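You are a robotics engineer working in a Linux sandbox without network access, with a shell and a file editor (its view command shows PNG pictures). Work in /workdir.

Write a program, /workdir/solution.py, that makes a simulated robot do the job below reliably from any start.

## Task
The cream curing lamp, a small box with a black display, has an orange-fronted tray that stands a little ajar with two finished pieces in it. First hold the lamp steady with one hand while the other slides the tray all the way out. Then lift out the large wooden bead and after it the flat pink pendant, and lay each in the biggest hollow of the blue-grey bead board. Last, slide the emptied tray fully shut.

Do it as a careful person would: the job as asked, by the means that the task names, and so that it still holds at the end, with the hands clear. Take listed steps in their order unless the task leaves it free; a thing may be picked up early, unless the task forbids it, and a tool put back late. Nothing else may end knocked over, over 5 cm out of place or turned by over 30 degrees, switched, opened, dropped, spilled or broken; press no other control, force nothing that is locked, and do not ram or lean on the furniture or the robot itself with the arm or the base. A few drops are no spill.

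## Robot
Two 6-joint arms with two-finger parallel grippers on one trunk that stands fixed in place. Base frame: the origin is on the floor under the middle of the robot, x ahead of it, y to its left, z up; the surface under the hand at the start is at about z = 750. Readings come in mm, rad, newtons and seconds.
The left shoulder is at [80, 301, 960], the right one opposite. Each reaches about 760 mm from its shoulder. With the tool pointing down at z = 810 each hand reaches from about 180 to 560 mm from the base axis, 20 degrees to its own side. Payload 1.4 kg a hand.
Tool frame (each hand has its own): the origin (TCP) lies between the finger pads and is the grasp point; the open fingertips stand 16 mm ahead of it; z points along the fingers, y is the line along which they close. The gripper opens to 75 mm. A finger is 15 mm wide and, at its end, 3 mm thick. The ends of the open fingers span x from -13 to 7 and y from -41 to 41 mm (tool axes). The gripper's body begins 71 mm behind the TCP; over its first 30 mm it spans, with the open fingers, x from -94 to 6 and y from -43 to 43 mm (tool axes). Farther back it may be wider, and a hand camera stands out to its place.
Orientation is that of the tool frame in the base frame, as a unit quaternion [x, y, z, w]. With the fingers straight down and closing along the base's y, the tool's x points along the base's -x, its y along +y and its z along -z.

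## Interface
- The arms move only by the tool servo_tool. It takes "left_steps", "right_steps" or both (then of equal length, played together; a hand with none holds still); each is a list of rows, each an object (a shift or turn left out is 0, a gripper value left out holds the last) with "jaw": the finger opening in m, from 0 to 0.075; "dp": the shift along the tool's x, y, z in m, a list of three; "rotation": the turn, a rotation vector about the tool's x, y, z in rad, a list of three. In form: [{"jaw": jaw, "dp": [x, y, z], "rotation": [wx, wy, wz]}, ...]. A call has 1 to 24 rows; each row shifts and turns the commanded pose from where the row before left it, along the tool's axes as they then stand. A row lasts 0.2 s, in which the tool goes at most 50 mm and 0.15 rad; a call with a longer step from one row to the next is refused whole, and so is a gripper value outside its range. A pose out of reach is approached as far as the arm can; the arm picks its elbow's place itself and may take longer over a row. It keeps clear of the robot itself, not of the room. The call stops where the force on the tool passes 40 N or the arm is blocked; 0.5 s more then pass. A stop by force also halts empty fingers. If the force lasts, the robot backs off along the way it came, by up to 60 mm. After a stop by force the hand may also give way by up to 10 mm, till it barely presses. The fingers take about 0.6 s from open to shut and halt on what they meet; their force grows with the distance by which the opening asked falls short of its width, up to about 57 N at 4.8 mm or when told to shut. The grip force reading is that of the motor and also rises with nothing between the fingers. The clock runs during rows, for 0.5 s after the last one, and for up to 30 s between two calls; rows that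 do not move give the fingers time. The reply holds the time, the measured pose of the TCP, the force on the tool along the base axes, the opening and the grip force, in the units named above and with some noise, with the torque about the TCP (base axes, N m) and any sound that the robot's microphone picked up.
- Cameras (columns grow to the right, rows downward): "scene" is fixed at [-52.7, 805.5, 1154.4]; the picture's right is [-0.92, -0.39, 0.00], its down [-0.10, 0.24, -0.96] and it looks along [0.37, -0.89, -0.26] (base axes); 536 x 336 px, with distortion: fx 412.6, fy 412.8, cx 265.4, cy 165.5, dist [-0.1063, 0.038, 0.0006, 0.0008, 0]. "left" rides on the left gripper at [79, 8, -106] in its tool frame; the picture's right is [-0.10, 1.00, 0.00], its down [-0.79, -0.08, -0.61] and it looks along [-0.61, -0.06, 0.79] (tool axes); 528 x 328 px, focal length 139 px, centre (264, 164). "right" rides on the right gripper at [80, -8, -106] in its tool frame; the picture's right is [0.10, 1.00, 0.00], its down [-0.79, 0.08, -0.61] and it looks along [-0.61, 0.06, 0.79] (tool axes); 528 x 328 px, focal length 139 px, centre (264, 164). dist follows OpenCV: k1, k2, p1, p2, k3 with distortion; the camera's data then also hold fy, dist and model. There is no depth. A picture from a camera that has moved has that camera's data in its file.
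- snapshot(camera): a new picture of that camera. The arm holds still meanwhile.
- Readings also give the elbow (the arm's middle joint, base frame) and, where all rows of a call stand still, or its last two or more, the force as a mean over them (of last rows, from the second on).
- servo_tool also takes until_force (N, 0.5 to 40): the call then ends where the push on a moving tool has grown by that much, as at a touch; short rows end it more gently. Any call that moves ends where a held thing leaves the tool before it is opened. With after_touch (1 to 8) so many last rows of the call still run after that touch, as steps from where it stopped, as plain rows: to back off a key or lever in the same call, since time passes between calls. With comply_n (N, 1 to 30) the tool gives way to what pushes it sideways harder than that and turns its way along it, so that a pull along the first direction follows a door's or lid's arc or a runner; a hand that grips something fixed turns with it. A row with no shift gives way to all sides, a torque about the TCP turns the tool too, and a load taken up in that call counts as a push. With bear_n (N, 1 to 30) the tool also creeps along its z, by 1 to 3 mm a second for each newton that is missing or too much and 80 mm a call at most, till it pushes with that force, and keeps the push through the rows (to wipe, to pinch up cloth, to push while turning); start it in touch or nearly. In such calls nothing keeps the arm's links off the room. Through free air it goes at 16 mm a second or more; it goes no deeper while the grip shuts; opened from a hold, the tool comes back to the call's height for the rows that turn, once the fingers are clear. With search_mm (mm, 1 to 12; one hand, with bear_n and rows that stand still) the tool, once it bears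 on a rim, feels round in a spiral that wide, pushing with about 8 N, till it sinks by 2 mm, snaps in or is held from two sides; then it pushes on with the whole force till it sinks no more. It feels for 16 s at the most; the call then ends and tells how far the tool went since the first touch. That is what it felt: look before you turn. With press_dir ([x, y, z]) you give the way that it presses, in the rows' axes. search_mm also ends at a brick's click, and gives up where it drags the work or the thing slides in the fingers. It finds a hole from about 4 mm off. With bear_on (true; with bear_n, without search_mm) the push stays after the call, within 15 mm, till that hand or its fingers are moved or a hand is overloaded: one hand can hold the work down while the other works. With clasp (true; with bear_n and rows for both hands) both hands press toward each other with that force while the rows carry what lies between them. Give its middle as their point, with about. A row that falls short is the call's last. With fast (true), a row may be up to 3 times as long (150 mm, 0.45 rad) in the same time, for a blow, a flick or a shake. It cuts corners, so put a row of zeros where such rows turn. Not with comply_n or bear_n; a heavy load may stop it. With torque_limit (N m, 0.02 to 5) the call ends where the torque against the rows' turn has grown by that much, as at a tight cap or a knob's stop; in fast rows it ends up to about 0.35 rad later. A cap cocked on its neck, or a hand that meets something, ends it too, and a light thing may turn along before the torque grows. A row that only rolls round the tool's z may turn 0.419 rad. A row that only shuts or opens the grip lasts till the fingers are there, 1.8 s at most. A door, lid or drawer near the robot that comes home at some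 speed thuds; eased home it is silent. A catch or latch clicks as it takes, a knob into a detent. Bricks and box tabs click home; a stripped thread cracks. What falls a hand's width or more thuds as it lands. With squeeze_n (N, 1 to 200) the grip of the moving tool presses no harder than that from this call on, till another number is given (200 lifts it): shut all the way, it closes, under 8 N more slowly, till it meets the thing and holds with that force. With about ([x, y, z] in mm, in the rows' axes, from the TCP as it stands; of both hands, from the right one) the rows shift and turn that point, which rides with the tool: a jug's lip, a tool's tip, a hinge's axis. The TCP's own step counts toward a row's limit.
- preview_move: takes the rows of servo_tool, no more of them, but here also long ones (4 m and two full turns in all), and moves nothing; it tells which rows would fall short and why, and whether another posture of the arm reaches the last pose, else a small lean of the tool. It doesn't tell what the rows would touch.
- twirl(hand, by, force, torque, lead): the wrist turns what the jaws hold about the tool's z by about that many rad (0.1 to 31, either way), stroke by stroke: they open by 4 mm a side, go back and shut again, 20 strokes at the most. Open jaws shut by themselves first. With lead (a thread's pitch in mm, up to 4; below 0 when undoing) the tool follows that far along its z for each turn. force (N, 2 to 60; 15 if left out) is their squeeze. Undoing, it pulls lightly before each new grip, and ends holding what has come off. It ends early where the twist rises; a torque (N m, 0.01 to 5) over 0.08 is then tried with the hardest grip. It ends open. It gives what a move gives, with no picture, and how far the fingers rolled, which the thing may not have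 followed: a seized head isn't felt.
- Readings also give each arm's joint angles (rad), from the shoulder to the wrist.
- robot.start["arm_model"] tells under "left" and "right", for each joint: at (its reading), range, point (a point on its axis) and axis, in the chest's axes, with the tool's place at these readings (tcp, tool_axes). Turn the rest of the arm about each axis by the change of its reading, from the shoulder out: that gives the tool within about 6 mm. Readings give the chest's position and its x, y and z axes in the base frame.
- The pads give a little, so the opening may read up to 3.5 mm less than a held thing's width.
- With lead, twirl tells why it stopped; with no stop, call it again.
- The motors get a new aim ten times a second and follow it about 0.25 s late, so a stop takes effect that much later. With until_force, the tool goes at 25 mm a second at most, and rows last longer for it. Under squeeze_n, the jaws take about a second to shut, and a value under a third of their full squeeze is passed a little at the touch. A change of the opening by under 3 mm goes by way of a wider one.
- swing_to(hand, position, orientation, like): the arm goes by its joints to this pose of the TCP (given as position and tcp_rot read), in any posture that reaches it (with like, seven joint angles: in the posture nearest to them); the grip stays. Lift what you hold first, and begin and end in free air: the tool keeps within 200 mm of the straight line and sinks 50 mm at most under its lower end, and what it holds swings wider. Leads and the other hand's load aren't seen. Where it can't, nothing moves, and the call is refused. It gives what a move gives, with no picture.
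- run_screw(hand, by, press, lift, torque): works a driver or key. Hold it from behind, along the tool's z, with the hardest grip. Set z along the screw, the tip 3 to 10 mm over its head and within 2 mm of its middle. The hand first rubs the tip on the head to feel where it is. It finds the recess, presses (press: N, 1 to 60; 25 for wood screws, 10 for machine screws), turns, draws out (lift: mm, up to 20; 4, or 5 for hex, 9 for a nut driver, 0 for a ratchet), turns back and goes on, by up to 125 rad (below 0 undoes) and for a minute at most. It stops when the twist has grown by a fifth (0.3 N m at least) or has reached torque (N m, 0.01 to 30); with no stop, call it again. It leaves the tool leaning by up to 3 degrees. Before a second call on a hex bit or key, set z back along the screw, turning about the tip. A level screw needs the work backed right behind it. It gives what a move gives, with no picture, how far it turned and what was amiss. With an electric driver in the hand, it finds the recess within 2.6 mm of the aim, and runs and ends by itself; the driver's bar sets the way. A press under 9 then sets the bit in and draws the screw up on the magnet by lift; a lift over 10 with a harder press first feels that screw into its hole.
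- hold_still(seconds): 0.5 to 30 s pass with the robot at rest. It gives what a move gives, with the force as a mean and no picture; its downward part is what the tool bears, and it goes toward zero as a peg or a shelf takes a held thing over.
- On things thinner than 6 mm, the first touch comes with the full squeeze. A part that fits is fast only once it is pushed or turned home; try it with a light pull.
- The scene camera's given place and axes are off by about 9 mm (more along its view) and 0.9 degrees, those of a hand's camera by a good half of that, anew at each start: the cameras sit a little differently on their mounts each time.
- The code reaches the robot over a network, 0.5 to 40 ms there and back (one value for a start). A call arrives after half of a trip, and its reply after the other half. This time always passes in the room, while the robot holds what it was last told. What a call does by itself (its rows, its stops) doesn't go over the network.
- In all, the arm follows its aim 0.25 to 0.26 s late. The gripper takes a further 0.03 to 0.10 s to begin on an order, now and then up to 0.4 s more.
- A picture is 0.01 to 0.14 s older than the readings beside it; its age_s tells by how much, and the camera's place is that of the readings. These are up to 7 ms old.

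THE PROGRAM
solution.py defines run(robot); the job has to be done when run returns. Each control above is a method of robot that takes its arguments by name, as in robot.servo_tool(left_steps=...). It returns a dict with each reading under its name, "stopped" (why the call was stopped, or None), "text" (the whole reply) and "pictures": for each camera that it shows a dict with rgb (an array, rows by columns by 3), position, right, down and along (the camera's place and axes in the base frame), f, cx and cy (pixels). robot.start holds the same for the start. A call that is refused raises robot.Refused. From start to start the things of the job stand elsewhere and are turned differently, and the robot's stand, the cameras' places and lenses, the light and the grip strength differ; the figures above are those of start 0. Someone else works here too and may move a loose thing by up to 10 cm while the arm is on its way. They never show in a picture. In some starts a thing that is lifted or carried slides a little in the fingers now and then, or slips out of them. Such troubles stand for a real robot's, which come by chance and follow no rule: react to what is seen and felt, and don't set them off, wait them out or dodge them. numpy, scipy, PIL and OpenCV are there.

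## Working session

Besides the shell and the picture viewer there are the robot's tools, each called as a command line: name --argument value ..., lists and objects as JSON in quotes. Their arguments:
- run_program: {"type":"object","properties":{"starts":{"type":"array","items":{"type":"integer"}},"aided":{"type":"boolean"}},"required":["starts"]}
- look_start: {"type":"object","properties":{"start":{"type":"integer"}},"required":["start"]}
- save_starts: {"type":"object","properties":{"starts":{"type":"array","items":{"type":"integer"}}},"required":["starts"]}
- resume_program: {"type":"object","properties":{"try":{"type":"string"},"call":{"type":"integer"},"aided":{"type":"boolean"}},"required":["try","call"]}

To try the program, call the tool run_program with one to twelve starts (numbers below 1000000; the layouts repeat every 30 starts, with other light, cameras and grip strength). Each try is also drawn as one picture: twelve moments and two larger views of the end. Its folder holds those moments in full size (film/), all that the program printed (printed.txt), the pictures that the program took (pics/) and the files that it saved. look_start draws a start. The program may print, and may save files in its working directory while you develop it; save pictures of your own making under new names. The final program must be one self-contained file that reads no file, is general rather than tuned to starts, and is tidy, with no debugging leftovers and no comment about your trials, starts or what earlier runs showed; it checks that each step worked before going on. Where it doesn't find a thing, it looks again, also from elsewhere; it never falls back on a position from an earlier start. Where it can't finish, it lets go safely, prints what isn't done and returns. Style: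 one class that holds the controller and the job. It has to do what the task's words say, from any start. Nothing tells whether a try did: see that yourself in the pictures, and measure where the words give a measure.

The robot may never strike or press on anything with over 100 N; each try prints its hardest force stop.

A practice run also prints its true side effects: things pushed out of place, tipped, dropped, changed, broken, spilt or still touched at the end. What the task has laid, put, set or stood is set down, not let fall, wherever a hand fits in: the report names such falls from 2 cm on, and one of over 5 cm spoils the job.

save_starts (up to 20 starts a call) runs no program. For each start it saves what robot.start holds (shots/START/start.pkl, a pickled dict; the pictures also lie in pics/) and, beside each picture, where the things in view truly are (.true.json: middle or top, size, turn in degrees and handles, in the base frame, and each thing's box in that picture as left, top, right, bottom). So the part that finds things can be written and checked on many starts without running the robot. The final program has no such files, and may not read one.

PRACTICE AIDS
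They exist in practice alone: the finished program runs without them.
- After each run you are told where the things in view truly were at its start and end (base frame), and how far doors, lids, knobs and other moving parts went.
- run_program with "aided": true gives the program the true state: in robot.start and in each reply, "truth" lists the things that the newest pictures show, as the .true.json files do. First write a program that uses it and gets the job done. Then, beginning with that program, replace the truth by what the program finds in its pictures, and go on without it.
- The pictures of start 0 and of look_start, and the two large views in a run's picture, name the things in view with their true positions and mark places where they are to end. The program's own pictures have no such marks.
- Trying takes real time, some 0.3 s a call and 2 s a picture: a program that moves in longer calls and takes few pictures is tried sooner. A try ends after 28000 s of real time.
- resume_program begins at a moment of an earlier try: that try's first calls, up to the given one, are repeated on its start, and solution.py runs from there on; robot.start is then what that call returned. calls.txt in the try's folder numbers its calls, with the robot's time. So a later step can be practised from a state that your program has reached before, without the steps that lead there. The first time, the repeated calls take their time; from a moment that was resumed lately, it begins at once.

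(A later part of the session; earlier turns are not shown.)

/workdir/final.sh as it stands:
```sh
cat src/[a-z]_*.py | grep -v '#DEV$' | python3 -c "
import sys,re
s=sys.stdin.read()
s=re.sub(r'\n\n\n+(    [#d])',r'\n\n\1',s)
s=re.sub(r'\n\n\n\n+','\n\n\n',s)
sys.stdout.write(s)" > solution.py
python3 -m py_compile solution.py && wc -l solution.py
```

```bash
cd /workdir && cat src/a_head.py src/e_move.py src/f_tray.py
```

```text
"""Open the curing lamp's tray, lay its bead and pendant in the bead board, and shut it again.

Known outlines (fingers, lamp, board) are fitted to the pictures.  A Kalman filter turns these
fits into the places of the lamp and the board and into the errors of joints and camera mounts.
Hand poses come from a random search over reach and clearance.  Units are mm and rad.
"""
from types import SimpleNamespace

import cv2
import numpy as np
from scipy.ndimage import gaussian_filter1d, map_coordinates
from scipy.spatial.transform import Rotation

DEG = np.pi / 180
TABLE = 750.0
HANDS = ("left", "right")
OTHER = {"left": "right", "right": "left"}
JOINTS = [0, 1, 3, 4, 5, 6]

# The beam that carries the arms, and the post that it sits on.
BEAM = np.array([[-90.0, -440.0, 788.0], [152.0, 440.0, 854.0]])
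POST = np.array([[-45.0, -40.0, 0.0], [45.0, 40.0, 1600.0]])

# Lamp frame: on the table under the lamp's middle; the tray slides out along -y.
LAMP_TOP = 79.0
DISPLAY_FRAME = (-50.35, 6.39, -43.34, -16.54)
DISPLAY = (-46.37, 2.33, -39.27, -20.73)
LAMP_MARKS = [(-22.0, -30.0, LAMP_TOP + 1), (40.0, -30.0, LAMP_TOP + 1), (0.0, 40.0, LAMP_TOP + 1)]
START_KEY = (40.0, -30.0, 9.16)
SCREWS = [(x, y, 3.9) for x in (-63.05, 63.05) for y in (-48.0, 48.0)]
LAMP_BODY = np.array([[-75.0, -60.0, 0.0], [75.0, 60.0, LAMP_TOP]])
PANEL = np.array([[-64.2, -64.16, 11.8], [64.2, -60.84, 57.1]])
KNOB = np.array([[-8.0, -85.0, 26.0], [8.0, -64.0, 42.0]])
PAN = np.array([[-57.0, -61.0, 11.0], [57.0, 45.0, 20.0]])
PAN_FLOOR = (-52.0, 52.0, -55.0, 43.0)
TRAY_FLOOR = 14.0
TRAY_STROKE = 95.0

# Board frame: on the table under the board's middle; the hollows lie toward +y.
BOARD_TOP = 15.0
BOARD = (-135.0, 135.0, -93.5, 93.5)
BIG_HOLLOW = (-58.5, 58.5, -1.4, 77.9)
SMALL_HOLLOWS = [(*x, *y) for x in ((-119.5, -63.0), (63.0, 119.5)) for y in ((-1.0, 40.1), (44.7, 86.0))]
GROOVES = (-122.0, 122.0, -74.2, -21.3)
HOLLOW_FLOOR = 4.0
BIG_FLOOR = (-54.5, 54.5, 13.8, 75.8)
TOPS = {"lamp": LAMP_TOP, "board": BOARD_TOP}

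# Width; height and radius of the coloured part; how far above its rest the fingertips aim to grip it.
PIECES = {"bead": SimpleNamespace(width=19.0, middle=7.0, radius=9.2, lift=4.0),
          "pendant": SimpleNamespace(width=27.0, middle=4.0, radius=11.7, lift=0.5)}

# Height of the fingertips on the way from place to place: above the lamp and the jars.
TRANSIT = TABLE + 108.0
# Where a hand camera sees best, past its fingers: the angle downward from its axis.
SIGHT = -0.47
# With the elbow bent by less than this, the forearm is slow to follow its motor.
STRETCHED = 0.7
HOOK_JAW = 40.0
SQUEEZE = 12.0
LEANS = np.linspace(-0.1, 0.6, 8)
# A plan that costs more than this is out of reach or too tight.
COST_LIMIT = 12.0

# Slices of the filter's state.
STATE = {"left joints": slice(0, 6), "right joints": slice(6, 12), "left": slice(12, 18),
         "right": slice(18, 24), "scene": slice(24, 30), "lamp": slice(30, 36), "board": slice(36, 42)}

    # ------------------------------------------------------------ moving

    def follow(self, hand, path, jaw=None, lead=1.0):
        """Run through joint angles, leading each joint by that share of the lag that its friction causes."""
        arm, q = self.arms[hand], self.joints[hand]
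        if self.command[hand] is None:
            self.take_command(hand)
        drag, sag = joint_lags(arm, q)
        side = self.sides[hand]
        extra = np.clip(self.command[hand] - q - sag - side * drag, -drag, drag)
        aim, rows = forward(arm, self.command[hand])[0], []
        for target in np.asarray(path) - self.offsets(hand):
            drag, sag = joint_lags(arm, target)
            turned = np.clip(side + 4 * (target - q) / drag, -1, 1)
            extra = extra * np.exp(-np.abs(target - q) / (15 * DEG) - 0.35 * np.abs(turned - side))
            creep = abs(target[2] - q[2]) / 0.025 * (min(target[2], q[2]) < STRETCHED)
            side, q = turned * lead, target
            lag = sag + side * drag + extra * lead
            goal = forward(arm, q + lag)[0]
            step = twist_between(aim, goal)
            for left in range(int(max(np.linalg.norm(step[:3]) / 48, np.linalg.norm(step[3:]) / 0.145, creep)) + 1, 0, -1):
                step = twist_between(aim, goal) / left
                rows.append({"dp": (step[:3] / 1000).tolist(), "rotation": step[3:].tolist()})
                aim = aim @ from_twist(step)
        before = self.joints[hand], self.command[hand], self.sides[hand]  #DEV
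        if jaw is not None and not self.holds(hand):
            rows[0]["jaw"] = jaw / 1000
        self.command[hand] = None
        for first in range(0, len(rows), 24):
            reply = self.call("servo_tool", **{hand + "_steps": rows[first:first + 24]})
            if reply["stopped"]:
                raise RuntimeError(f"the {hand} hand was stopped: {reply['stopped']}")
            if "out of reach" in reply["text"]:
                self.margin += 0.0 if "other arm" in reply["text"] else 8.0
                if np.linalg.norm(self.miss(hand, forward(arm, path[-1])[0])) > 15:
                    raise RuntimeError(f"the {hand} arm could not follow its way")
                return
        self.command[hand], self.sides[hand] = q + lag, side
        self.note4(hand, before, np.asarray(path) - self.offsets(hand), lead < 1)  #DEV

    def take_command(self, hand):
        """Set the arm's commanded pose, unknown at the start and after a stop, to a known one."""
        q = self.joints[hand]
        here = forward(self.arms[hand], q)[0]
        try:
            self.call("swing_to", hand=hand, position=here[:3, 3].tolist(), like=np.insert(q, 2, 0.0).tolist(),
                      orientation=Rotation.from_matrix(here[:3, :3]).as_quat().tolist())
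        except self.robot.Refused as refusal:
            print(f"The {hand} arm goes on from its measured pose: {refusal}")
        self.command[hand], self.sides[hand] = q, np.zeros(6)

    def relax(self, hand):
        """Lead the joints by less than their friction, so that the hand stays where it is and presses on nothing."""
        self.follow(hand, [self.angles(hand)], lead=0.4)

    def holds(self, hand):
        return self.held is not None and self.held.hand == hand

    def miss(self, hand, goal):
        """The way from the fingertips to where the goal has them."""
        return carry(goal, TIP) - carry(self.tool(hand), TIP)

    def move(self, hand, goal, step=20.0, tolerance=None, jaw=None):
        """Go straight to a pose in rows of the given length; then correct till it is met within the tolerance."""
        for _ in range(6 if tolerance else 1):
            here = self.tool(hand)
            way = twist_between(here, goal)
            shares = eased(max(np.linalg.norm(way[:3]) / step, np.linalg.norm(way[3:]) / 0.1))
            poses = np.array([here @ from_twist(way * share) for share in shares])
            path, short = inverse(self.arms[hand], poses, np.tile(self.angles(hand), (len(poses), 1)), 0.03)
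            if short.max() > 5:
                raise RuntimeError(f"the {hand} hand cannot reach its goal")
            self.follow(hand, path, jaw)
            jaw = None
            if tolerance and np.linalg.norm(self.miss(hand, goal)) < tolerance:
                break
        if tolerance and np.linalg.norm(self.miss(hand, goal)) > tolerance + 5:
            self.command[hand] = None
            raise RuntimeError(f"the {hand} hand does not settle at its goal")

    def rise(self, hand):
        """Lift the hand to the transit height: straight up, or drawing in if the arm is too short for that."""
        here, arm = self.tool(hand), self.arms[hand]
        way = TRANSIT - carry(here, TIP)[2]
        if way > 8:
            goals = pose(*np.outer(arm.base - here[:2, 3], [0, 0.03, 0.06, 0.1])) @ raised(here)
            short = inverse(arm, goals, np.tile(self.angles(hand), (len(goals), 1)), 0.03)[1]
            self.move(hand, goals[np.argmax(short < 2)], min(12, way / 6))

    def go(self, hand, goal, jaw=None):
        """Go by the joints to a pose at transit height or above, on a way that bends round the other arm."""
        def path(bend, shares):
            return start + (end - start) * shares[:, None] + bend[..., None, :] * np.sin(np.pi * shares)[:, None]

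        def cost(*bend):
            bend = np.stack(bend, -1)
            q = path(bend, np.linspace(0, 1, 16)[1:-1])
            spheres = arm_spheres(arm, q)
            lowest = np.minimum((spheres[..., 2] - ARM_RADII).min(-1), carry(forward(arm, q)[0], TIP)[..., 2])
            total = crowding(arm_gap(spheres, other) - 10, 40) + crowding(self.frame_gap(hand, q), self.margin)
            total += crowding(lowest - TRANSIT + 30, 25) + crowding(np.minimum(q - arm.limits[0], arm.limits[1] - q).min(-1), 0.04)
            return (total.mean(-1) + total.max(-1)) / 2 + (bend ** 2).sum(-1)

        self.rise(hand)
        arm, start = self.arms[hand], self.angles(hand)
        end, short = inverse(arm, goal, margin=0.05)
        if short > 5:
            raise RuntimeError(f"the {hand} hand cannot reach its goal")
        other, bend = arm_spheres(self.arms[OTHER[hand]], self.angles(OTHER[hand])), np.zeros(6)
        total = cost(*bend)
        if total > 0.3:
            widest = np.array([0.5, 0.7, 0.7, 0.4, 0.01, 0.8])
            other_bend, other_total = self.search(cost, -widest, widest, 300)
            self.say('bend', hand, total, other_total, other_bend)  #DEV
            if other_total < total:
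                bend, total = other_bend, other_total
        if total > COST_LIMIT:
            raise RuntimeError(f"the {hand} hand has no free way to its goal")
        q = path(bend, np.linspace(0, 1, 40))
        lengths = (np.linalg.norm(np.diff(points, axis=0), axis=1).sum() for points in (forward(arm, q)[0][:, :3, 3] / 40, q / 0.13))
        self.follow(hand, path(bend, eased(max(lengths) + 1)), jaw)
        if np.linalg.norm(self.miss(hand, goal)) > 25:
            self.command[hand] = None
            raise RuntimeError(f"the {hand} hand fell short of its goal")

    def park(self, hand):
        """Tuck the hand in at its own side, high above the table."""
        x, y = self.arms[hand].base
        goal = tool_pose(x + 190, y + 120 * np.sign(y), TABLE + 230, 0.56 * np.sign(y), 0.15)
        if np.linalg.norm(self.miss(hand, goal)) > 20:
            self.go(hand, goal, jaw=75)

    def grip(self, hand, jaw, **options):
        """Open or shut the fingers; false if that was cut short."""
        return not self.call("servo_tool", **{hand + "_steps": [{"jaw": min(jaw, 75) / 1000}]}, **options)["stopped"]

    # ------------------------------------------------------------ planning

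    def search(self, cost, low, high, count=800):
        """The parameters between low and high that cost least, and their cost."""
        low, high = np.array(low, float), np.array(high, float)
        trials = self.rng.uniform(low, high, (count, len(low)))
        costs = cost(*trials.T)
        for spread in (0.15, 0.1, 0.06, 0.04, 0.02):
            best = np.argsort(costs)[:12]
            more = np.repeat(trials[best], 12, 0)
            more = np.clip(more + spread * (high - low) * self.rng.normal(size=more.shape), low, high)
            trials, costs = np.r_[trials[best], more], np.r_[costs[best], cost(*more.T)]
        return trials[costs.argmin()], costs.min()

    def frame_gap(self, hand, q):
        """How far the hand stays outside the room that the robot keeps round its beam, post and shoulder."""
        arm = self.arms[hand]
        tool = forward(arm, q)[0]
        centres, radii = carry(tool, HAND_SPHERES[:, :3]), HAND_SPHERES[:, 3]
        shoulder = np.hypot(np.linalg.norm(centres[..., :2] - arm.base, axis=-1), np.maximum(centres[..., 2] - 1000, 0))
        body = np.min([box_distance(centres, BEAM) - 10, box_distance(centres, POST) - 10, shoulder - 48], 0) - radii
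        fingers = box_distance(carry(tool, finger_points(75, 6).reshape(-1, 3)), BEAM) - 8
        return np.minimum(body.min(-1), fingers.min(-1))

    def lamp_gap(self, points, radii, travel):
        """Least distance of spheres from the lamp's body, and from the tray's front."""
        points = local(self.frame("lamp"), points)
        front = np.minimum(box_distance(points, slid(PANEL, travel)), box_distance(points, slid(KNOB, travel), 5))
        return (box_distance(points, LAMP_BODY, 6) - radii).min(-1), (front - radii).min(-1)

    def strain(self, hand, goal, travel=None, other=None):
        """Cost of tool poses for reach and for the room round the hand's body and camera."""
        q, short = inverse(self.arms[hand], goal, margin=0.09)
        spheres = arm_spheres(self.arms[hand], q)
        cost = np.where(short > 0.5, COST_LIMIT + short, 0)
        cost += 5 * np.maximum(0.9 - q[..., 2], 0) ** 2 + 25 * np.maximum(STRETCHED - q[..., 2], 0) ** 2
        cost += crowding(self.frame_gap(hand, q), self.margin)
        cost += 0.3 * crowding((spheres[..., 2] - ARM_RADII).min(-1) - TABLE, 70)
        if travel is not None:
            cost += crowding(np.minimum(*self.lamp_gap(spheres, ARM_RADII, travel)), 12)
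        if other is not None:
            gap = arm_gap(spheres, other)
            cost += crowding(gap + 15, 80) + 0.5 * crowding(gap - 20, 20)
        return cost

    def hidden(self, point, eyes):
        """Whether the beam, the lamp or the tray's front hides a point from the eyes."""
        hidden = behind_box(point, eyes, BEAM)
        if "lamp" in self.found:
            point, eyes = local(self.frame("lamp"), point), local(self.frame("lamp"), eyes)
            for box in (LAMP_BODY, slid(PANEL, self.travel)):
                grown = box + [[-12, -12, 0], [12, 12, 0]]
                hidden |= behind_box(point, eyes, grown if box_distance(point, grown) > 0 else box - [0, 0, 1])
        return hidden

    def blindness(self, hand, tools, points):
        """Cost of tool poses for each of the points that the hand's camera would not show."""
        eyes = tools @ self.mounts[hand]
        total = 0.0
        for point in points:
            right, down, ahead = np.einsum("...i,...ij->j...", point - eyes[..., :3, 3], eyes[..., :3, :3])
            off = np.maximum(np.abs(np.arctan2(down, ahead) - SIGHT) - 0.3, np.abs(np.arctan2(right, ahead)) - 0.9)
            total += np.maximum(np.clip(off / 0.12, 0, 1), self.hidden(point, eyes[..., :3, 3]))
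        return total / len(points)

    def look_at(self, hands, points, distance, avoid=()):
        """Take a picture of some points from about that distance, from as steeply above as one of the hands can."""
        def goal(x, y, z, yaw, lean):
            return tool_pose(middle[0] + x, middle[1] + y, z, yaw, lean)

        def cost(*v):
            tool = goal(*v)
            eye = tool @ self.mounts[hand]
            ray = middle - eye[:, :3, 3]
            right, down, ahead = np.einsum("ni,nij->jn", ray, eye[:, :3, :3])
            length = np.linalg.norm(ray, axis=1)
            total = 25 * (np.arctan2(down, ahead) - SIGHT) ** 2 + 6 * np.arctan2(right, ahead) ** 2
            total += 12 * np.log(length / distance) ** 2 + 3 * np.arccos(-ray[:, 2] / length) ** 2
            total += 0.1 * (3 - np.einsum("nij,ij->n", tool[:, :3, :3], self.tool(hand)[:3, :3]))
            for earlier in avoid:
                total += 4 * np.exp(-((eye[:, :3, 3] - earlier) ** 2).sum(1) / 90 ** 2)
            return total + 6 * self.blindness(hand, tool, points) + self.strain(hand, tool)

        middle = np.mean(points, 0)
        options = {}
        for hand in hands:
            best, total = self.search(cost, (-260, -260, TRANSIT, -np.pi, -0.15), (200, 260, TABLE + 300, np.pi, 0.6))
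            options[hand] = total + 0.003 * np.linalg.norm(self.miss(hand, goal(*best))), goal(*best)
        hand = min(options, key=lambda hand: options[hand][0])
        self.park(OTHER[hand])
        self.go(hand, options[hand][1], jaw=75)
        return self.snapshot(hand)

    # ------------------------------------------------------------ finding the lamp and the board

    def free_hands(self):
        return [hand for hand in HANDS if not self.holds(hand)]

    def survey(self, thing):
        """Search the table for the lamp or the board, first where a picture hinted at it."""
        spots = [(430, 100), (450, -160), (300, -350), (560, 180), (560, -20), (300, 330), (500, -380), (300, 0)]
        spots.sort(key=lambda spot: spot[1] * (1 if thing == "board" else -1))
        eyes = []
        for spot in spots + spots[:4]:
            if thing in self.found:
                return
            score, hint = max(self.hints[thing], key=lambda hint: hint[0], default=(0, None))
            self.hints[thing].clear()
            point = hint if score > 8 and len(eyes) % 3 < 2 else np.array([*spot, TABLE])
            view = self.look_at(self.free_hands(), [point], 340, eyes)
            eyes.append(self.eye(view)[:3, 3])
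            self.observe(view, thing)
        if thing not in self.found:
            raise RuntimeError(f"the {thing} was not found")

    def inspect(self, thing, hands=None):
        """Measure the board, or the lamp and its tray, from close by; look from elsewhere if need be; the last view."""
        eyes = []
        for distance in (215, 280, 340, 240):
            self.survey(thing)
            front = [(x, PANEL[0, 1] - self.travel - 1, z) for x, z in ((-55, 56), (0, 40), (55, 56))]
            marks = LAMP_MARKS + front if thing == "lamp" else [(0, 15, BOARD_TOP)]
            view = self.look_at(hands or self.free_hands(), carry(self.frame(thing), marks),
                                distance + 40 * (thing == "board"), eyes)
            eyes.append(self.eye(view)[:3, 3])
            fit = self.observe(view, thing)
            if fit and fit.sure and (thing == "board" or fit.travel is not None or hands):
                return view
            if not fit and len(eyes) == 3:
                self.found.discard(thing)
        raise RuntimeError(f"the {thing} was not seen clearly")

    def find_things(self):
        views = [self.make_view(camera, picture) for camera, picture in self.first_pictures.items()]
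        self.first_pictures = {}
        for thing in ("lamp", "board"):
            for view in views:
                self.observe(view, thing)
        self.inspect("board")
        # Both hands work at the lamp, so both cameras have to have seen it.
        for hand in ("right", "left"):
            self.inspect("lamp", [hand])
        return True

    def stays(self, thing, hand):
        """Check by a new picture that the lamp or the board still stands where the plan has it."""
        marks = np.array([[-60, 0, 0], [60, 0, 0]])
        before = carry(self.frame(thing), marks)
        if not any(self.observe(self.snapshot(camera), thing) for camera in (hand, "scene", OTHER[hand])):
            raise RuntimeError(f"the {thing} is not to be seen where it was")
        if np.linalg.norm(carry(self.frame(thing), marks) - before, axis=1).max() > 15:
            raise RuntimeError(f"the {thing} is no longer where it was")

    # ------------------------------------------------------------ the tray

    def hook_poses(self, v, travel):
        """Poses in which one finger dips in behind the tray's front, and has drawn it all the way out."""
        x, gap, yaw, lean, tilt, swing = v
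        point = (TIP[0], np.sign(np.cos(yaw)) * HOOK_JAW / 2, TIP[2])
        point = np.broadcast_arrays(*point)
        inside = tool_pose(x, PANEL[1, 1] - travel + gap, 47, yaw, lean, tilt, point)
        outside = tool_pose(x, PANEL[1, 1] - TRAY_STROKE, 47, yaw, lean, tilt + swing, point)
        # A tilted finger meets the front's top edge before its tip does.
        outside[..., 1, 3] += np.maximum(0, 10 * outside[..., 1, 2] / -outside[..., 2, 2])
        return self.frame("lamp") @ inside, self.frame("lamp") @ outside

    def plan_hold(self, hand, tools):
        """How a hand best presses on the lamp (in its frame) while the other works at these tool poses, and the cost."""
        def hold(x, y, yaw, lean, tilt):
            return tool_pose(x, y, LAMP_TOP + TIP_RADIUS, yaw, lean, tilt)

        def cost(x, y, *turns):
            tool = self.frame("lamp") @ hold(x, y, *turns)
            total = (x ** 2 + (y - 20) ** 2) / 50 ** 2 + 5 * slant(tool) ** 2
            total += crowding(np.hypot(x - START_KEY[0], y - START_KEY[1]) - 20, 20)
            return total + np.maximum(self.strain(hand, tool, self.travel, swept),
                                      self.strain(hand, raised(tool, TRANSIT + 10), None, swept))

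        worker = self.arms[OTHER[hand]]
        swept = arm_spheres(worker, inverse(worker, np.r_[tools, raised(tools)])[0])
        best, total = self.search(cost, (-58, -8, -np.pi, -0.3, -0.55), (58, 43, np.pi, 0.6, 0.55))
        return hold(*best), total

    def plan_opening(self):
        """Choose the hand that pulls, its hook, and where and how the other presses on the lamp."""
        travel, plans = self.travel, []
        fingers = finger_points(HOOK_JAW).reshape(-1, 3)

        def cost(*v):
            inside, outside = self.hook_poses(v, travel)
            total = 0.5 * (v[0] / 40) ** 2 + 4 * (v[2] - heading) ** 2 + 2 * v[3] ** 2 + 6 * v[4] ** 2 + 3 * v[5] ** 2
            gap = np.min([self.lamp_gap(carry(pose(z=up) @ inside, fingers), 0, travel) for up in (0, 8, 25)], (0, 1))
            total += crowding(gap, 5) + 0.1 * crowding(gap, 8)
            return total + np.max([self.strain(hand, inside, travel), self.strain(hand, outside, TRAY_STROKE),
                                   *(self.strain(hand, raised(end)) for end in (inside, outside))], 0)

        for hand in HANDS:
            for heading in (0, np.pi):
                hook, total = self.search(cost, (-42, 2, heading - 0.4, -0.2, -0.3, -0.3),
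                                          (42, max(min(travel - 4, 14), 3), heading + 0.4, 0.55, 0.3, 0.3))
                if total < COST_LIMIT:
                    hold, more = self.plan_hold(OTHER[hand], np.array(self.hook_poses(hook, travel)))
                    plans.append(SimpleNamespace(cost=total + more, puller=hand, holder=OTHER[hand], hook=hook, hold=hold))
        if not plans:
            raise RuntimeError("the tray is out of reach")
        return min(plans, key=lambda plan: plan.cost)

    def hold_lamp(self, hand, hold, depth):
        """Press the shut fingertips on the lamp's top, by aiming that far below it."""
        self.go(hand, raised(self.frame("lamp") @ hold, TRANSIT + 10), jaw=75)
        self.stays("lamp", hand)
        goal = self.frame("lamp") @ hold
        self.grip(hand, 0)
        self.move(hand, pose(z=14) @ goal, 10, tolerance=3)
        self.move(hand, pose(z=-depth) @ goal, 4)
        self.note2('hold', hand, goal)  #DEV
        if abs(self.miss(hand, goal)[2]) > 6:
            raise RuntimeError("the hand does not rest on the lamp")
        return True

    def steady_lamp(self, hand, grasp):
        """Rest a hand on the lamp if there is room beside the other hand's grasp; true in that case."""
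        hold, cost = self.plan_hold(hand, grasp[None])
        self.say('steady', hand, cost, hold[:3, 3], slant(hold))  #DEV
        steady = cost < COST_LIMIT / 3 and self.attempt(self.hold_lamp, hand, hold, 8)
        if not steady:
            self.park(hand)
        self.observe(self.snapshot(OTHER[hand]), "lamp", search=False)
        return steady

    def push_on(self, hand, goal, way, lag):
        """Slide the tray to the goal, and aim ever farther beyond till its stop holds the fingers back by that lag."""
        self.move(hand, goal, 5)
        for beyond in lag + np.array([3.5, 6.5, 9.5]):
            aim = pose(*(way * beyond)) @ goal
            self.move(hand, aim, 1.3)
            self.note2('leaned', hand, goal)  #DEV
            if lag < self.miss(hand, aim) @ way < beyond + 4:
                break

    def pull_tray(self):
        """Hold the lamp with one hand, and draw the tray out with a finger of the other."""
        plan = self.plan_opening()
        self.say('plan', plan.cost, plan.puller, plan.hook, plan.hold[:3, 3], slant(plan.hold))  #DEV
        hand = plan.puller
        self.park(hand)
        self.hold_lamp(plan.holder, plan.hold, 12)
        self.go(hand, raised(self.hook_poses(plan.hook, self.travel)[0]), jaw=HOOK_JAW)
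        self.stays("lamp", hand)
        self.move(hand, pose(z=32) @ self.hook_poses(plan.hook, self.travel)[0], 12)
        self.observe(self.snapshot(hand), "lamp", search=False)
        inside, outside = self.hook_poses(plan.hook, self.travel)
        self.move(hand, pose(z=22) @ inside, 6, tolerance=2)
        self.move(hand, inside, 5)
        self.note2('hook', hand, inside)  #DEV
        if np.linalg.norm(self.miss(hand, inside)) > 7:
            raise RuntimeError("the finger did not get in behind the tray's front")
        way = -self.frame("lamp")[:3, 1]
        under_way = inside @ from_twist(twist_between(inside, outside) * min(0.8, 24 / (TRAY_STROKE - self.travel)))
        self.slid_from.append(self.travel)
        self.move(hand, under_way, 4)
        self.note2('under way', hand, under_way)  #DEV
        if self.miss(hand, under_way) @ way > 10:
            self.relax(hand)
            raise RuntimeError("the tray does not slide")
        self.push_on(hand, outside, way, 5.0)
        self.travel = TRAY_STROKE
        self.move(hand, pose(*(-6 * way)) @ outside, 3)
        self.rise(hand)
        self.park(plan.holder)

    def try_slide(self, slide):
        """Slide the tray, unless it has twice refused to move on from where it stands."""
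        self.jammed = sum(abs(self.travel - earlier) < 2 for earlier in self.slid_from) > 1
        if not self.jammed:
            slide()

    def open_tray(self):
        """Pull the tray out unless it is seen to be; true in that case."""
        self.inspect("lamp")
        if self.travel > TRAY_STROKE - 2.5:
            return True
        self.try_slide(self.pull_tray)
        return False

    def push_pose(self, x, z, yaw, lean, tilt, travel):
        """The shut fingers against the outside of the tray's front, in the lamp's frame."""
        tool = tool_pose(x, 0, z, yaw, lean, tilt)
        points = carry(tool, finger_points(0, 30).reshape(-1, 3))
        before = (points[..., 2] < PANEL[1, 2] + 1) & (np.abs(points[..., 0]) < PANEL[1, 0] + 1)
        tool[..., 1, 3] += PANEL[0, 1] - travel - np.where(before, points[..., 1], -99).max(-1)
        return tool

    def plan_shutting(self):
        lamp, travel, plans = self.frame("lamp"), self.travel, []
        fingers = finger_points(0, 30).reshape(-1, 3)

        def ends(x, z, yaw, lean, tilt, more_lean, more_tilt):
            return self.push_pose(x, z, yaw, lean + more_lean, tilt + more_tilt, travel), self.push_pose(x, z, yaw, lean, tilt, 0)

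        def cost(*v):
            out, shut = ends(*v)
            total = (v[0] / 60) ** 2 + 2 * slant(shut) ** 2 + 3 * (v[5] ** 2 + v[6] ** 2) + ((v[1] - 38) / 15) ** 2
            points = carry(shut, fingers)
            shielded = (points[..., 2] < PANEL[1, 2] + 6) & (np.abs(points[..., 0]) < PANEL[1, 0] + 1)
            total += crowding(np.where(shielded, 99, box_distance(points, LAMP_BODY, 6)).min(1), 7)
            total += ((PANEL[0, 1] - carry(shut, TIP)[:, 1]) / 12) ** 2
            total += 3 * self.blindness(hand, raised(lamp @ pose(y=-14) @ out), carry(lamp, LAMP_MARKS))
            for tool, at in ((out, travel), (shut, 0)):
                total += crowding(box_distance(carry(tool, fingers), slid(KNOB, at)).min(1), 6)
            return total + np.max([self.strain(hand, lamp @ pose(y=-14) @ out, travel), self.strain(hand, lamp @ shut, 0),
                                   *(self.strain(hand, raised(lamp @ pose(y=-14) @ end)) for end in (out, shut))], 0)

        for hand in HANDS:
            v, total = self.search(cost, (-48, 30, -np.pi, -0.25, -0.45, -0.3, -0.3), (48, 46, np.pi, 0.5, 0.45, 0.3, 0.3))
            plans.append((total, hand, *ends(*v)))
            self.say('shut plan', total, hand, v)  #DEV
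        total, *plan = min(plans, key=lambda plan: plan[0])
        if total > 1.5 * COST_LIMIT:
            raise RuntimeError("the tray's front is out of reach")
        return plan

    def push_tray(self):
        """Ease the tray home with the shut fingers."""
        hand, out, shut = self.plan_shutting()
        self.park(OTHER[hand])
        clear = pose(y=-14)
        self.go(hand, raised(self.frame("lamp") @ clear @ out), jaw=75)
        self.stays("lamp", hand)
        lamp = self.frame("lamp")
        self.grip(hand, 0)
        self.move(hand, pose(z=36) @ lamp @ clear @ out, 12, tolerance=4)
        self.move(hand, lamp @ clear @ out, 8)
        self.note2('front', hand, lamp @ clear @ out)  #DEV
        if self.miss(hand, lamp @ clear @ out)[2] < -8:
            raise RuntimeError("the fingers did not get down before the tray's front")
        self.slid_from.append(self.travel)
        self.travel = 0.0
        self.push_on(hand, lamp @ shut, lamp[:3, 1], 2.5)
        self.move(hand, lamp @ clear @ shut, 5)
        self.rise(hand)

    def shut_tray(self):
        """Push the tray in unless it is seen to be shut; true in that case."""
        self.inspect("lamp")
        if self.travel < 1.5:
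            return True
        self.try_slide(self.push_tray)
        return False

    def note2(self, *a): pass  #DEV
    def say(self, *a): pass  #DEV
    def note4(self, *a): pass  #DEV
```

```bash
cd /workdir && cat src/g_piece.py src/z_tail.py
```

```text
    # ------------------------------------------------------------ the pieces

    def in_tray(self):
        return resting("tray", "lamp", 0, -10 - self.travel, TRAY_FLOOR)

    def see_other(self, view, name):
        """Keep track of the piece that is not the named one, which may have shifted on what it lies on."""
        for other in set(PIECES) - {name}:
            last = self.pieces.get(other, self.in_tray())
            place = self.see_piece(view, other, self.where(last), 90)
            if place and place.on == last.on:
                self.pieces[other] = place

    def look_for(self, name, around, distance, radius, eyes):
        """Look at a place from a new side; where the piece lies if it shows within the radius, else None."""
        view = self.look_at(self.free_hands(), [self.where(around) + [0, 0, 4]], distance, eyes)
        eyes.append(self.eye(view)[:3, 3])
        for thing in ("lamp", "board"):
            self.observe(view, thing, search=thing == around.thing)
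        self.see_other(view, name)
        place = self.see_piece(view, name, self.where(around), radius)
        if place and place.on == "table":
            place.room = self.table_room(view, self.where(place), 150, PIECES[name].width + 3)
        return place

    def find_piece(self, name):
        """Look for a piece where it was last, then in the tray and the hollow, then farther and farther round."""
        last, eyes = self.pieces.get(name, self.in_tray()), []
        place = self.look_for(name, last, 200, 70, eyes)
        x, y, _ = self.where(last)
        rings = [(x + out * np.cos(angle), y + out * np.sin(angle)) for out in (150, 320) for angle in np.arange(6) * 60 * DEG]
        for around in [last, self.in_tray(), resting("big hollow", "board", 0, 45, HOLLOW_FLOOR)] + [
                resting("table", "table", x, y, 0) for x, y in rings if 150 < x < 750 and abs(y) < 650]:
            if place is None:
                glimpse = self.look_for(name, around, 270, 200, eyes)
                place = glimpse and self.look_for(name, glimpse, 200, 25, [])
        if place is None:
            raise RuntimeError(f"the {name} was not found")
        self.pieces[name] = place
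        return place

    def grasp(self, place, yaw, lean, lift=0.0):
        """The tool with its fingertips on either side of a place, so far above what the piece rests on."""
        x, y, z = self.where(place)
        return tool_pose(x, y, z + TIP_RADIUS + lift, yaw, lean)

    def finger_room(self, name, place, points):
        """Least distance of finger points from all that stands higher than a place."""
        gaps = [np.full(points.shape[:-2], 99.0)]
        if place.on != "lamp top":
            gaps += self.lamp_gap(points, 0, self.travel)
        if place.on == "tray":
            there = local(self.frame("lamp"), points)
            inside = -box_distance(there, slid(block(PAN_FLOOR, -99, 99), self.travel))
            gaps.append(np.maximum(inside, there[..., 2] - PAN[1, 2]).min(-1))
        if place.on in ("big hollow", "small hollow", "table"):
            there = local(self.frame("board"), points)
            inside = [-box_distance(there, block(area, -99, 99)) for area in [BIG_HOLLOW, *SMALL_HOLLOWS]]
            gaps.append(np.max([box_distance(there, block(BOARD, 0, BOARD_TOP)), *inside], 0).min(-1))
        for other in set(self.pieces) - {name}:
            centre = self.where(self.pieces[other]) + [0, 0, 4]
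            gaps.append(np.linalg.norm(points - centre, axis=-1).min(-1) - PIECES[other].width / 2)
        return np.min(gaps, 0)

    def grasps(self, hand, name, places):
        """The ways for a hand to have a piece between its fingers at the places: the best heading for each lean."""
        found = []
        for place in places:
            point = self.where(place)
            x, y = point[:2] - self.arms[hand].base
            turns = np.arange(-110, 111, 10)[:, None] * DEG
            yaws = np.arctan2(y, x) + turns
            goal = self.grasp(place, yaws, LEANS)
            cost = np.maximum(self.strain(hand, goal, self.travel), self.strain(hand, raised(goal)))
            cost += 1.5 * LEANS ** 2 + 0.2 * turns ** 2
            fingers = carry(goal, finger_points(PIECES[name].width + 16).reshape(-1, 3))
            room = self.finger_room(name, place, fingers)
            cost += 0.35 * crowding(np.maximum(room, 0), 8) + 0.6 * np.maximum(-room, 0)
            if place.room:
                cost += 0.3 * crowding(np.maximum(place.room(fingers), fingers[..., 2] - TABLE - 55).min(-1), 25)
            for above in (raised(goal), pose(z=30) @ goal):
                cost += 0.7 * self.hidden(point + [0, 0, 4], (above @ self.mounts[hand])[..., :3, 3])
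            if place.loop is not None:
                loop = self.frame(place.thing)[:3, :2] @ [np.cos(place.loop), np.sin(place.loop)]
                cost += 35 * np.maximum(np.abs(goal[..., :3, 1] @ loop) - 0.7, 0) ** 2
            for closing in self.failed_grasps:
                cost += 1.5 * (goal[..., :3, 1] @ closing) ** 12
            found += [SimpleNamespace(cost=cost[k, j], hand=hand, place=place, yaw=yaws[k, 0], lean=LEANS[j])
                      for j, k in enumerate(cost.argmin(0))]
        return found

    def is_free(self, name, place, room):
        """Whether the other piece is at least that far from a place."""
        return all(np.linalg.norm(self.where(place) - self.where(self.pieces[other])) > room for other in set(self.pieces) - {name})

    def hollow_places(self, name):
        """Places on the big hollow's floor that leave room for, or are clear of, the other piece."""
        spots = [(-30, 44), (-20, 44), (20, 44), (30, 44), (-38, 32), (38, 56), (38, 32), (-38, 56)]
        places = [resting("big hollow", "board", x, y, HOLLOW_FLOOR) for x, y in spots]
        return [place for place in places if self.is_free(name, place, 35)][:4]

    def relay_places(self):
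        """Bare spots of the table that both hands reach."""
        middle = np.array([420.0, 0.0, TABLE])
        view = self.look_at(self.free_hands(), [middle], 330)
        self.observe(view, "lamp", search=False)
        table_room = self.table_room(view, middle, 300)
        points = middle + np.mgrid[-170:171:10, -170:171:10, 0:1].reshape(3, -1).T
        room = table_room(points)
        for thing, box in (("lamp", LAMP_BODY + [[0, -25 - self.travel, 0], [0, 0, 0]]), ("board", block(BOARD, 0, BOARD_TOP))):
            room = np.minimum(room, box_distance(local(self.frame(thing), points), box))
        reach = np.max([np.linalg.norm(points[:, :2] - arm.base, axis=1) for arm in self.arms.values()], 0)
        score = np.where(room > 32, np.minimum(room, 70) - 0.3 * np.maximum(reach, 490), -np.inf)
        places = []
        while len(places) < 5 and np.isfinite(score.max()):
            best = points[score.argmax()]
            places.append(resting("table", "table", *best[:2], 0))
            places[-1].room = table_room
            score[np.linalg.norm(points - best, axis=1) < 45] = -np.inf
        return places

    def pair(self, picks, lays):
        """The cheapest pick and lay that one hand can join without tilting the piece much; its cost is infinite if none can."""
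        pairs = [SimpleNamespace(cost=pick.cost + lay.cost + 12 * (pick.lean - lay.lean) ** 2, pick=pick, lay=lay)
                 for pick in picks for lay in lays
                 if pick.hand == lay.hand and abs(pick.lean - lay.lean) < 0.35 and max(pick.cost, lay.cost) < COST_LIMIT]
        return min(pairs, key=lambda pair: pair.cost, default=SimpleNamespace(cost=np.inf, pick=None, lay=None))

    def plan_carry(self, name):
        """How to pick a piece up, and the spot of the table for a change of hands if no hand reaches both ends well."""
        picks = [pick for hand in HANDS for pick in self.grasps(hand, name, [self.pieces[name]])]
        lays = [lay for hand in HANDS for lay in self.grasps(hand, name, self.hollow_places(name))]
        direct = self.pair(picks, lays)
        plans = [(direct.cost, direct.pick, [])]
        if direct.pick is None or direct.pick.cost > COST_LIMIT / 2 and self.pieces[name].on == "tray":
            layer = min(lays, key=lambda lay: lay.cost).hand
            for spot in self.relay_places():
                first = self.pair(picks, self.grasps(OTHER[layer], name, [spot]))
                second = self.pair(self.grasps(layer, name, [spot]), lays)
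                room = spot.room(self.where(spot)[None])[0]
                plans.append((first.cost + second.cost + 0.6 * crowding(room, 70), first.pick, [spot]))
                self.say('relay', spot.at, room, first.cost, second.cost)  #DEV
        cost, pick, relay = min(plans, key=lambda plan: plan[0])
        if np.isinf(cost):
            raise RuntimeError(f"no hand can bring the {name} to the hollow")
        self.say('carry', pick.hand, cost, pick.cost, pick.lean, relay and relay[0].at)  #DEV
        return pick, relay

    def aim_anew(self, name, pick):
        """Correct a pick by a new picture of the hand's own camera; true if that shows the piece."""
        view, before = self.snapshot(pick.hand), self.where(pick.place)
        if pick.place.thing != "table":
            self.observe(view, pick.place.thing, search=False)
        eye, plane = self.eye(view), pose(*before) @ pose(z=PIECES[name].middle)
        sight = (plane[:3, 3] - eye[:3, 3]) / np.linalg.norm(plane[:3, 3] - eye[:3, 3])
        place = self.see_piece(view, name, before, 24)
        colour, valid, _ = plan_view(view, np.linalg.solve(eye, plane), PIECES[name].radius, 1.5, view.channels[name])
        hidden = self.hidden(plane[:3, 3], eye[:3, 3]) or self.veiled(view, name, pick.place)
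        if place is None and (hidden or np.mean((colour > 0.15) | ~valid) > 0.3):
            return False
        if place is None or np.linalg.norm(self.where(place) - before) > 14:
            raise RuntimeError(f"the {name} is no longer where it was")
        # A flat view tells less of the distance along it.
        along = sight * [1, 1, 0] / np.hypot(*sight[:2])
        doubt = max(1 - 2 * sight[2] ** 2, 0) * along * ((self.where(place) - before) @ along)
        place.at -= doubt @ self.frame(place.thing)[:3, :3]
        place.room = pick.place.room
        self.pieces[name] = pick.place = place
        return True

    def lower(self, hand, goal, lift):
        """Come down in shrinking steps to so far above a goal, and rest there without pressing."""
        self.move(hand, pose(z=lift + 6) @ goal, 4)
        for _ in range(3):
            if -self.miss(hand, goal)[2] > lift + 1.0:
                self.move(hand, pose(z=lift) @ goal, 1.5)
                self.note2('lower', hand, goal)  #DEV
        self.relax(hand)

    def pick_up(self, name):
        pick, relay = self.plan_carry(name)
        hand, piece = pick.hand, PIECES[name]
        self.failed_grasps = self.failed_grasps[-3:] + [self.grasp(pick.place, pick.yaw, pick.lean)[:3, 1]]
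        self.park(OTHER[hand])
        self.go(hand, raised(self.grasp(pick.place, pick.yaw, pick.lean)), jaw=75)
        if not self.aim_anew(name, pick) and pick.place.thing != "table":
            self.stays(pick.place.thing, hand)
        # A touch on the tray's floor rocks the light lamp: steady that, or else grip higher. After a miss, grip lower.
        steady = pick.place.on != "tray" or self.steady_lamp(OTHER[hand], self.grasp(pick.place, pick.yaw, pick.lean))
        lift = piece.lift + 0.7 * (not steady) - (len(self.failed_grasps) - 1) * (2.0 if pick.place.on == "table" else 0.8)
        self.move(hand, self.grasp(pick.place, pick.yaw, pick.lean, 36), 12, jaw=piece.width + 16)
        self.aim_anew(name, pick)
        self.move(hand, self.grasp(pick.place, pick.yaw, pick.lean, 20), 6, tolerance=2)
        goal = self.grasp(pick.place, pick.yaw, pick.lean)
        self.lower(hand, goal, lift)
        self.note2('pick', hand, goal)  #DEV
        self.laid.discard(name)
        shut = self.grip(hand, 0, squeeze_n=SQUEEZE)
        self.note2('gripped', hand, goal)  #DEV
        if not (shut and 0.55 * piece.width < self.jaws[hand] < piece.width + 8):
            self.grip(hand, piece.width + 16)
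            raise RuntimeError(f"the fingers missed the {name}")
        self.failed_grasps = []
        self.held = SimpleNamespace(name=name, hand=hand, lean=pick.lean, cost=0.0, elsewhere=relay or [pick.place],
                                    lift=np.clip(-self.miss(hand, goal)[2], 0, 6), leeway=7.0)
        self.move(hand, self.grasp(pick.place, pick.yaw, pick.lean, 20), 5)
        self.rise(hand)
        self.check_hold()
        self.park(OTHER[hand])

    def check_hold(self):
        """If the fingers have shut on nothing, note that the piece has fallen from where the hand is."""
        held = self.held
        if held and self.jaws[held.hand] < 0.4 * PIECES[held.name].width:
            x, y, _ = carry(self.tool(held.hand), TIP)
            self.pieces[held.name] = self.resting_place([x, y, TABLE + 999], [x, y, TABLE], held.name)
            self.held = None
            raise RuntimeError(f"the {held.name} slipped out of the fingers")

    def lay_down(self, places):
        """Set the held piece down at one of the places; false if the hand reaches none of them."""
        name, hand = self.held.name, self.held.hand
        lay = self.pair([self.held], self.grasps(hand, name, places)).lay
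        if lay is None:
            return False
        self.park(OTHER[hand])
        self.go(hand, raised(self.grasp(lay.place, lay.yaw, lay.lean)))
        if lay.place.thing != "table":
            self.stays(lay.place.thing, hand)
        self.move(hand, self.grasp(lay.place, lay.yaw, lay.lean, 36), 12)
        view = self.snapshot(hand)
        if lay.place.thing != "table" and not self.observe(view, lay.place.thing, search=False):
            self.stays(lay.place.thing, hand)
        self.see_other(view, name)
        if not self.is_free(name, lay.place, 28):
            raise RuntimeError(f"the place for the {name} is taken")
        self.move(hand, self.grasp(lay.place, lay.yaw, lay.lean, 20), 6, tolerance=2.5)
        goal = self.grasp(lay.place, lay.yaw, lay.lean)
        self.lower(hand, goal, self.held.lift)
        self.note2('lay', hand, goal)  #DEV
        self.check_hold()
        # The height of bare table is known less well than that of a thing in view.
        if -self.miss(hand, goal)[2] > self.held.lift + self.held.leeway + 7 * (lay.place.on == "table"):
            self.held.leeway += 4
            raise RuntimeError(f"the {name} has come down on something")
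        self.grip(hand, PIECES[name].width + 12)
        self.pieces[name], self.held = lay.place, None
        self.laid.add(name)
        self.move(hand, pose(z=20) @ goal, 6)
        self.rise(hand)
        return True

    def bring(self, name):
        """Take a piece toward the big hollow unless it has been laid there and is seen there; true in that case."""
        if self.held is None:
            place = self.find_piece(name)
            if name in self.laid and place.on == "big hollow" and within(BIG_FLOOR, *place.at[:2], -4):
                return True
            self.pick_up(name)
        else:
            self.see_other(self.inspect("board"), name)
        if not self.lay_down(self.hollow_places(name)) and not self.lay_down(self.held.elsewhere):
            raise RuntimeError(f"there is nowhere to set the {name} down")
        return False

    def let_go(self):
        """Set a piece that is still held down where it came from or on bare table; true once the hands are empty."""
        return self.held is None or self.lay_down(self.held.elsewhere + self.relay_places())

    # ------------------------------------------------------------ the job

    def recover(self):
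        """After a trouble, let the arms come to rest, lift both hands clear and take command of them afresh."""
        self.call("hold_still", seconds=1.5)
        self.attempt(self.check_hold)
        for hand in HANDS:
            self.attempt(self.rise, hand)
        self.command = dict.fromkeys(HANDS)

    def attempt(self, action, *arguments):
        """The action's result, or None after a trouble, which is told."""
        try:
            return action(*arguments)
        except (RuntimeError, ValueError, self.robot.Refused) as trouble:
            print(f"Trouble: {trouble}.")
            return None

    def achieve(self, tries, step, *arguments):
        """Repeat a step, which looks first and acts if it must, till it finds its aim met."""
        for _ in range(tries):
            met = self.attempt(step, *arguments)
            if met:
                return True
            if met is None:
                self.recover()
            if self.jammed:
                break
        return False

    def run(self):
        steps = [("find the lamp and the board", 2, self.find_things), ("slide the tray out", 6, self.open_tray),
                 ("lay the bead in the big hollow", 12, self.bring, "bead"),
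                 ("lay the pendant in the big hollow", 12, self.bring, "pendant"), ("shut the tray", 6, self.shut_tray),
                 *((f"see that the {name} still lies in the big hollow", 6, self.bring, name) for name in PIECES)]
        while steps and self.achieve(*steps[0][1:]):
            steps.pop(0)
        self.achieve(4, self.let_go)
        for hand in HANDS:
            self.attempt(self.park, hand)
        print("Not done: " + "; ".join(step[0] for step in steps) + "." if steps else "The job is done.")


def run(robot):
    TrayJob(robot).run()
```

```bash
cd /workdir && ls runs/043_start12 && grep -c Traceback runs/043_start12/dev.txt; grep -n -A8 Traceback runs/043_start12/dev.txt | head -40; cat runs/043_start12/printed.txt
```

```text
calls.txt
dev.txt
film
film.png
log.pkl
moves.pkl
pics
printed.txt
solution.py
0
let go True table
Trouble: the fingers missed the pendant.
let go True tray
The job is done.
```

View /workdir/runs/043_start12/film.png

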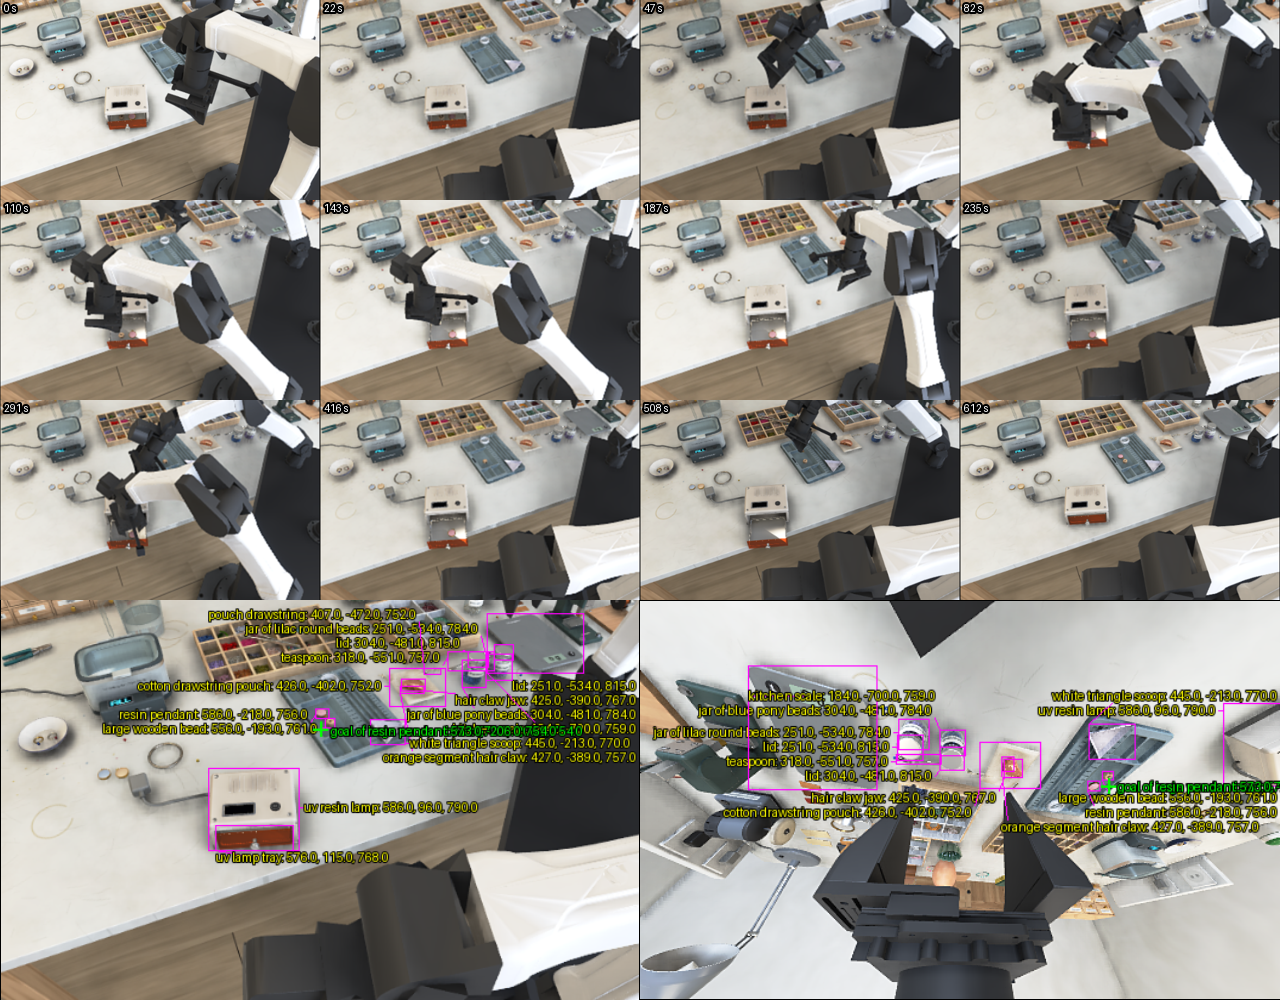

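```bash
cd /workdir && rm -rf src_bak8 && cp -r src src_bak8 && sh final.sh && grep -n "DEV\|truth\|pickle\|open(" solution.py; md5sum solution.py; tail -5 solution.py
```

```text
1627 solution.py
913cb768b369f62d72272721e486c958  solution.py
        print("Not done: " + "; ".join(step[0] for step in steps) + "." if steps else "The job is done.")


def run(robot):
    TrayJob(robot).run()
```

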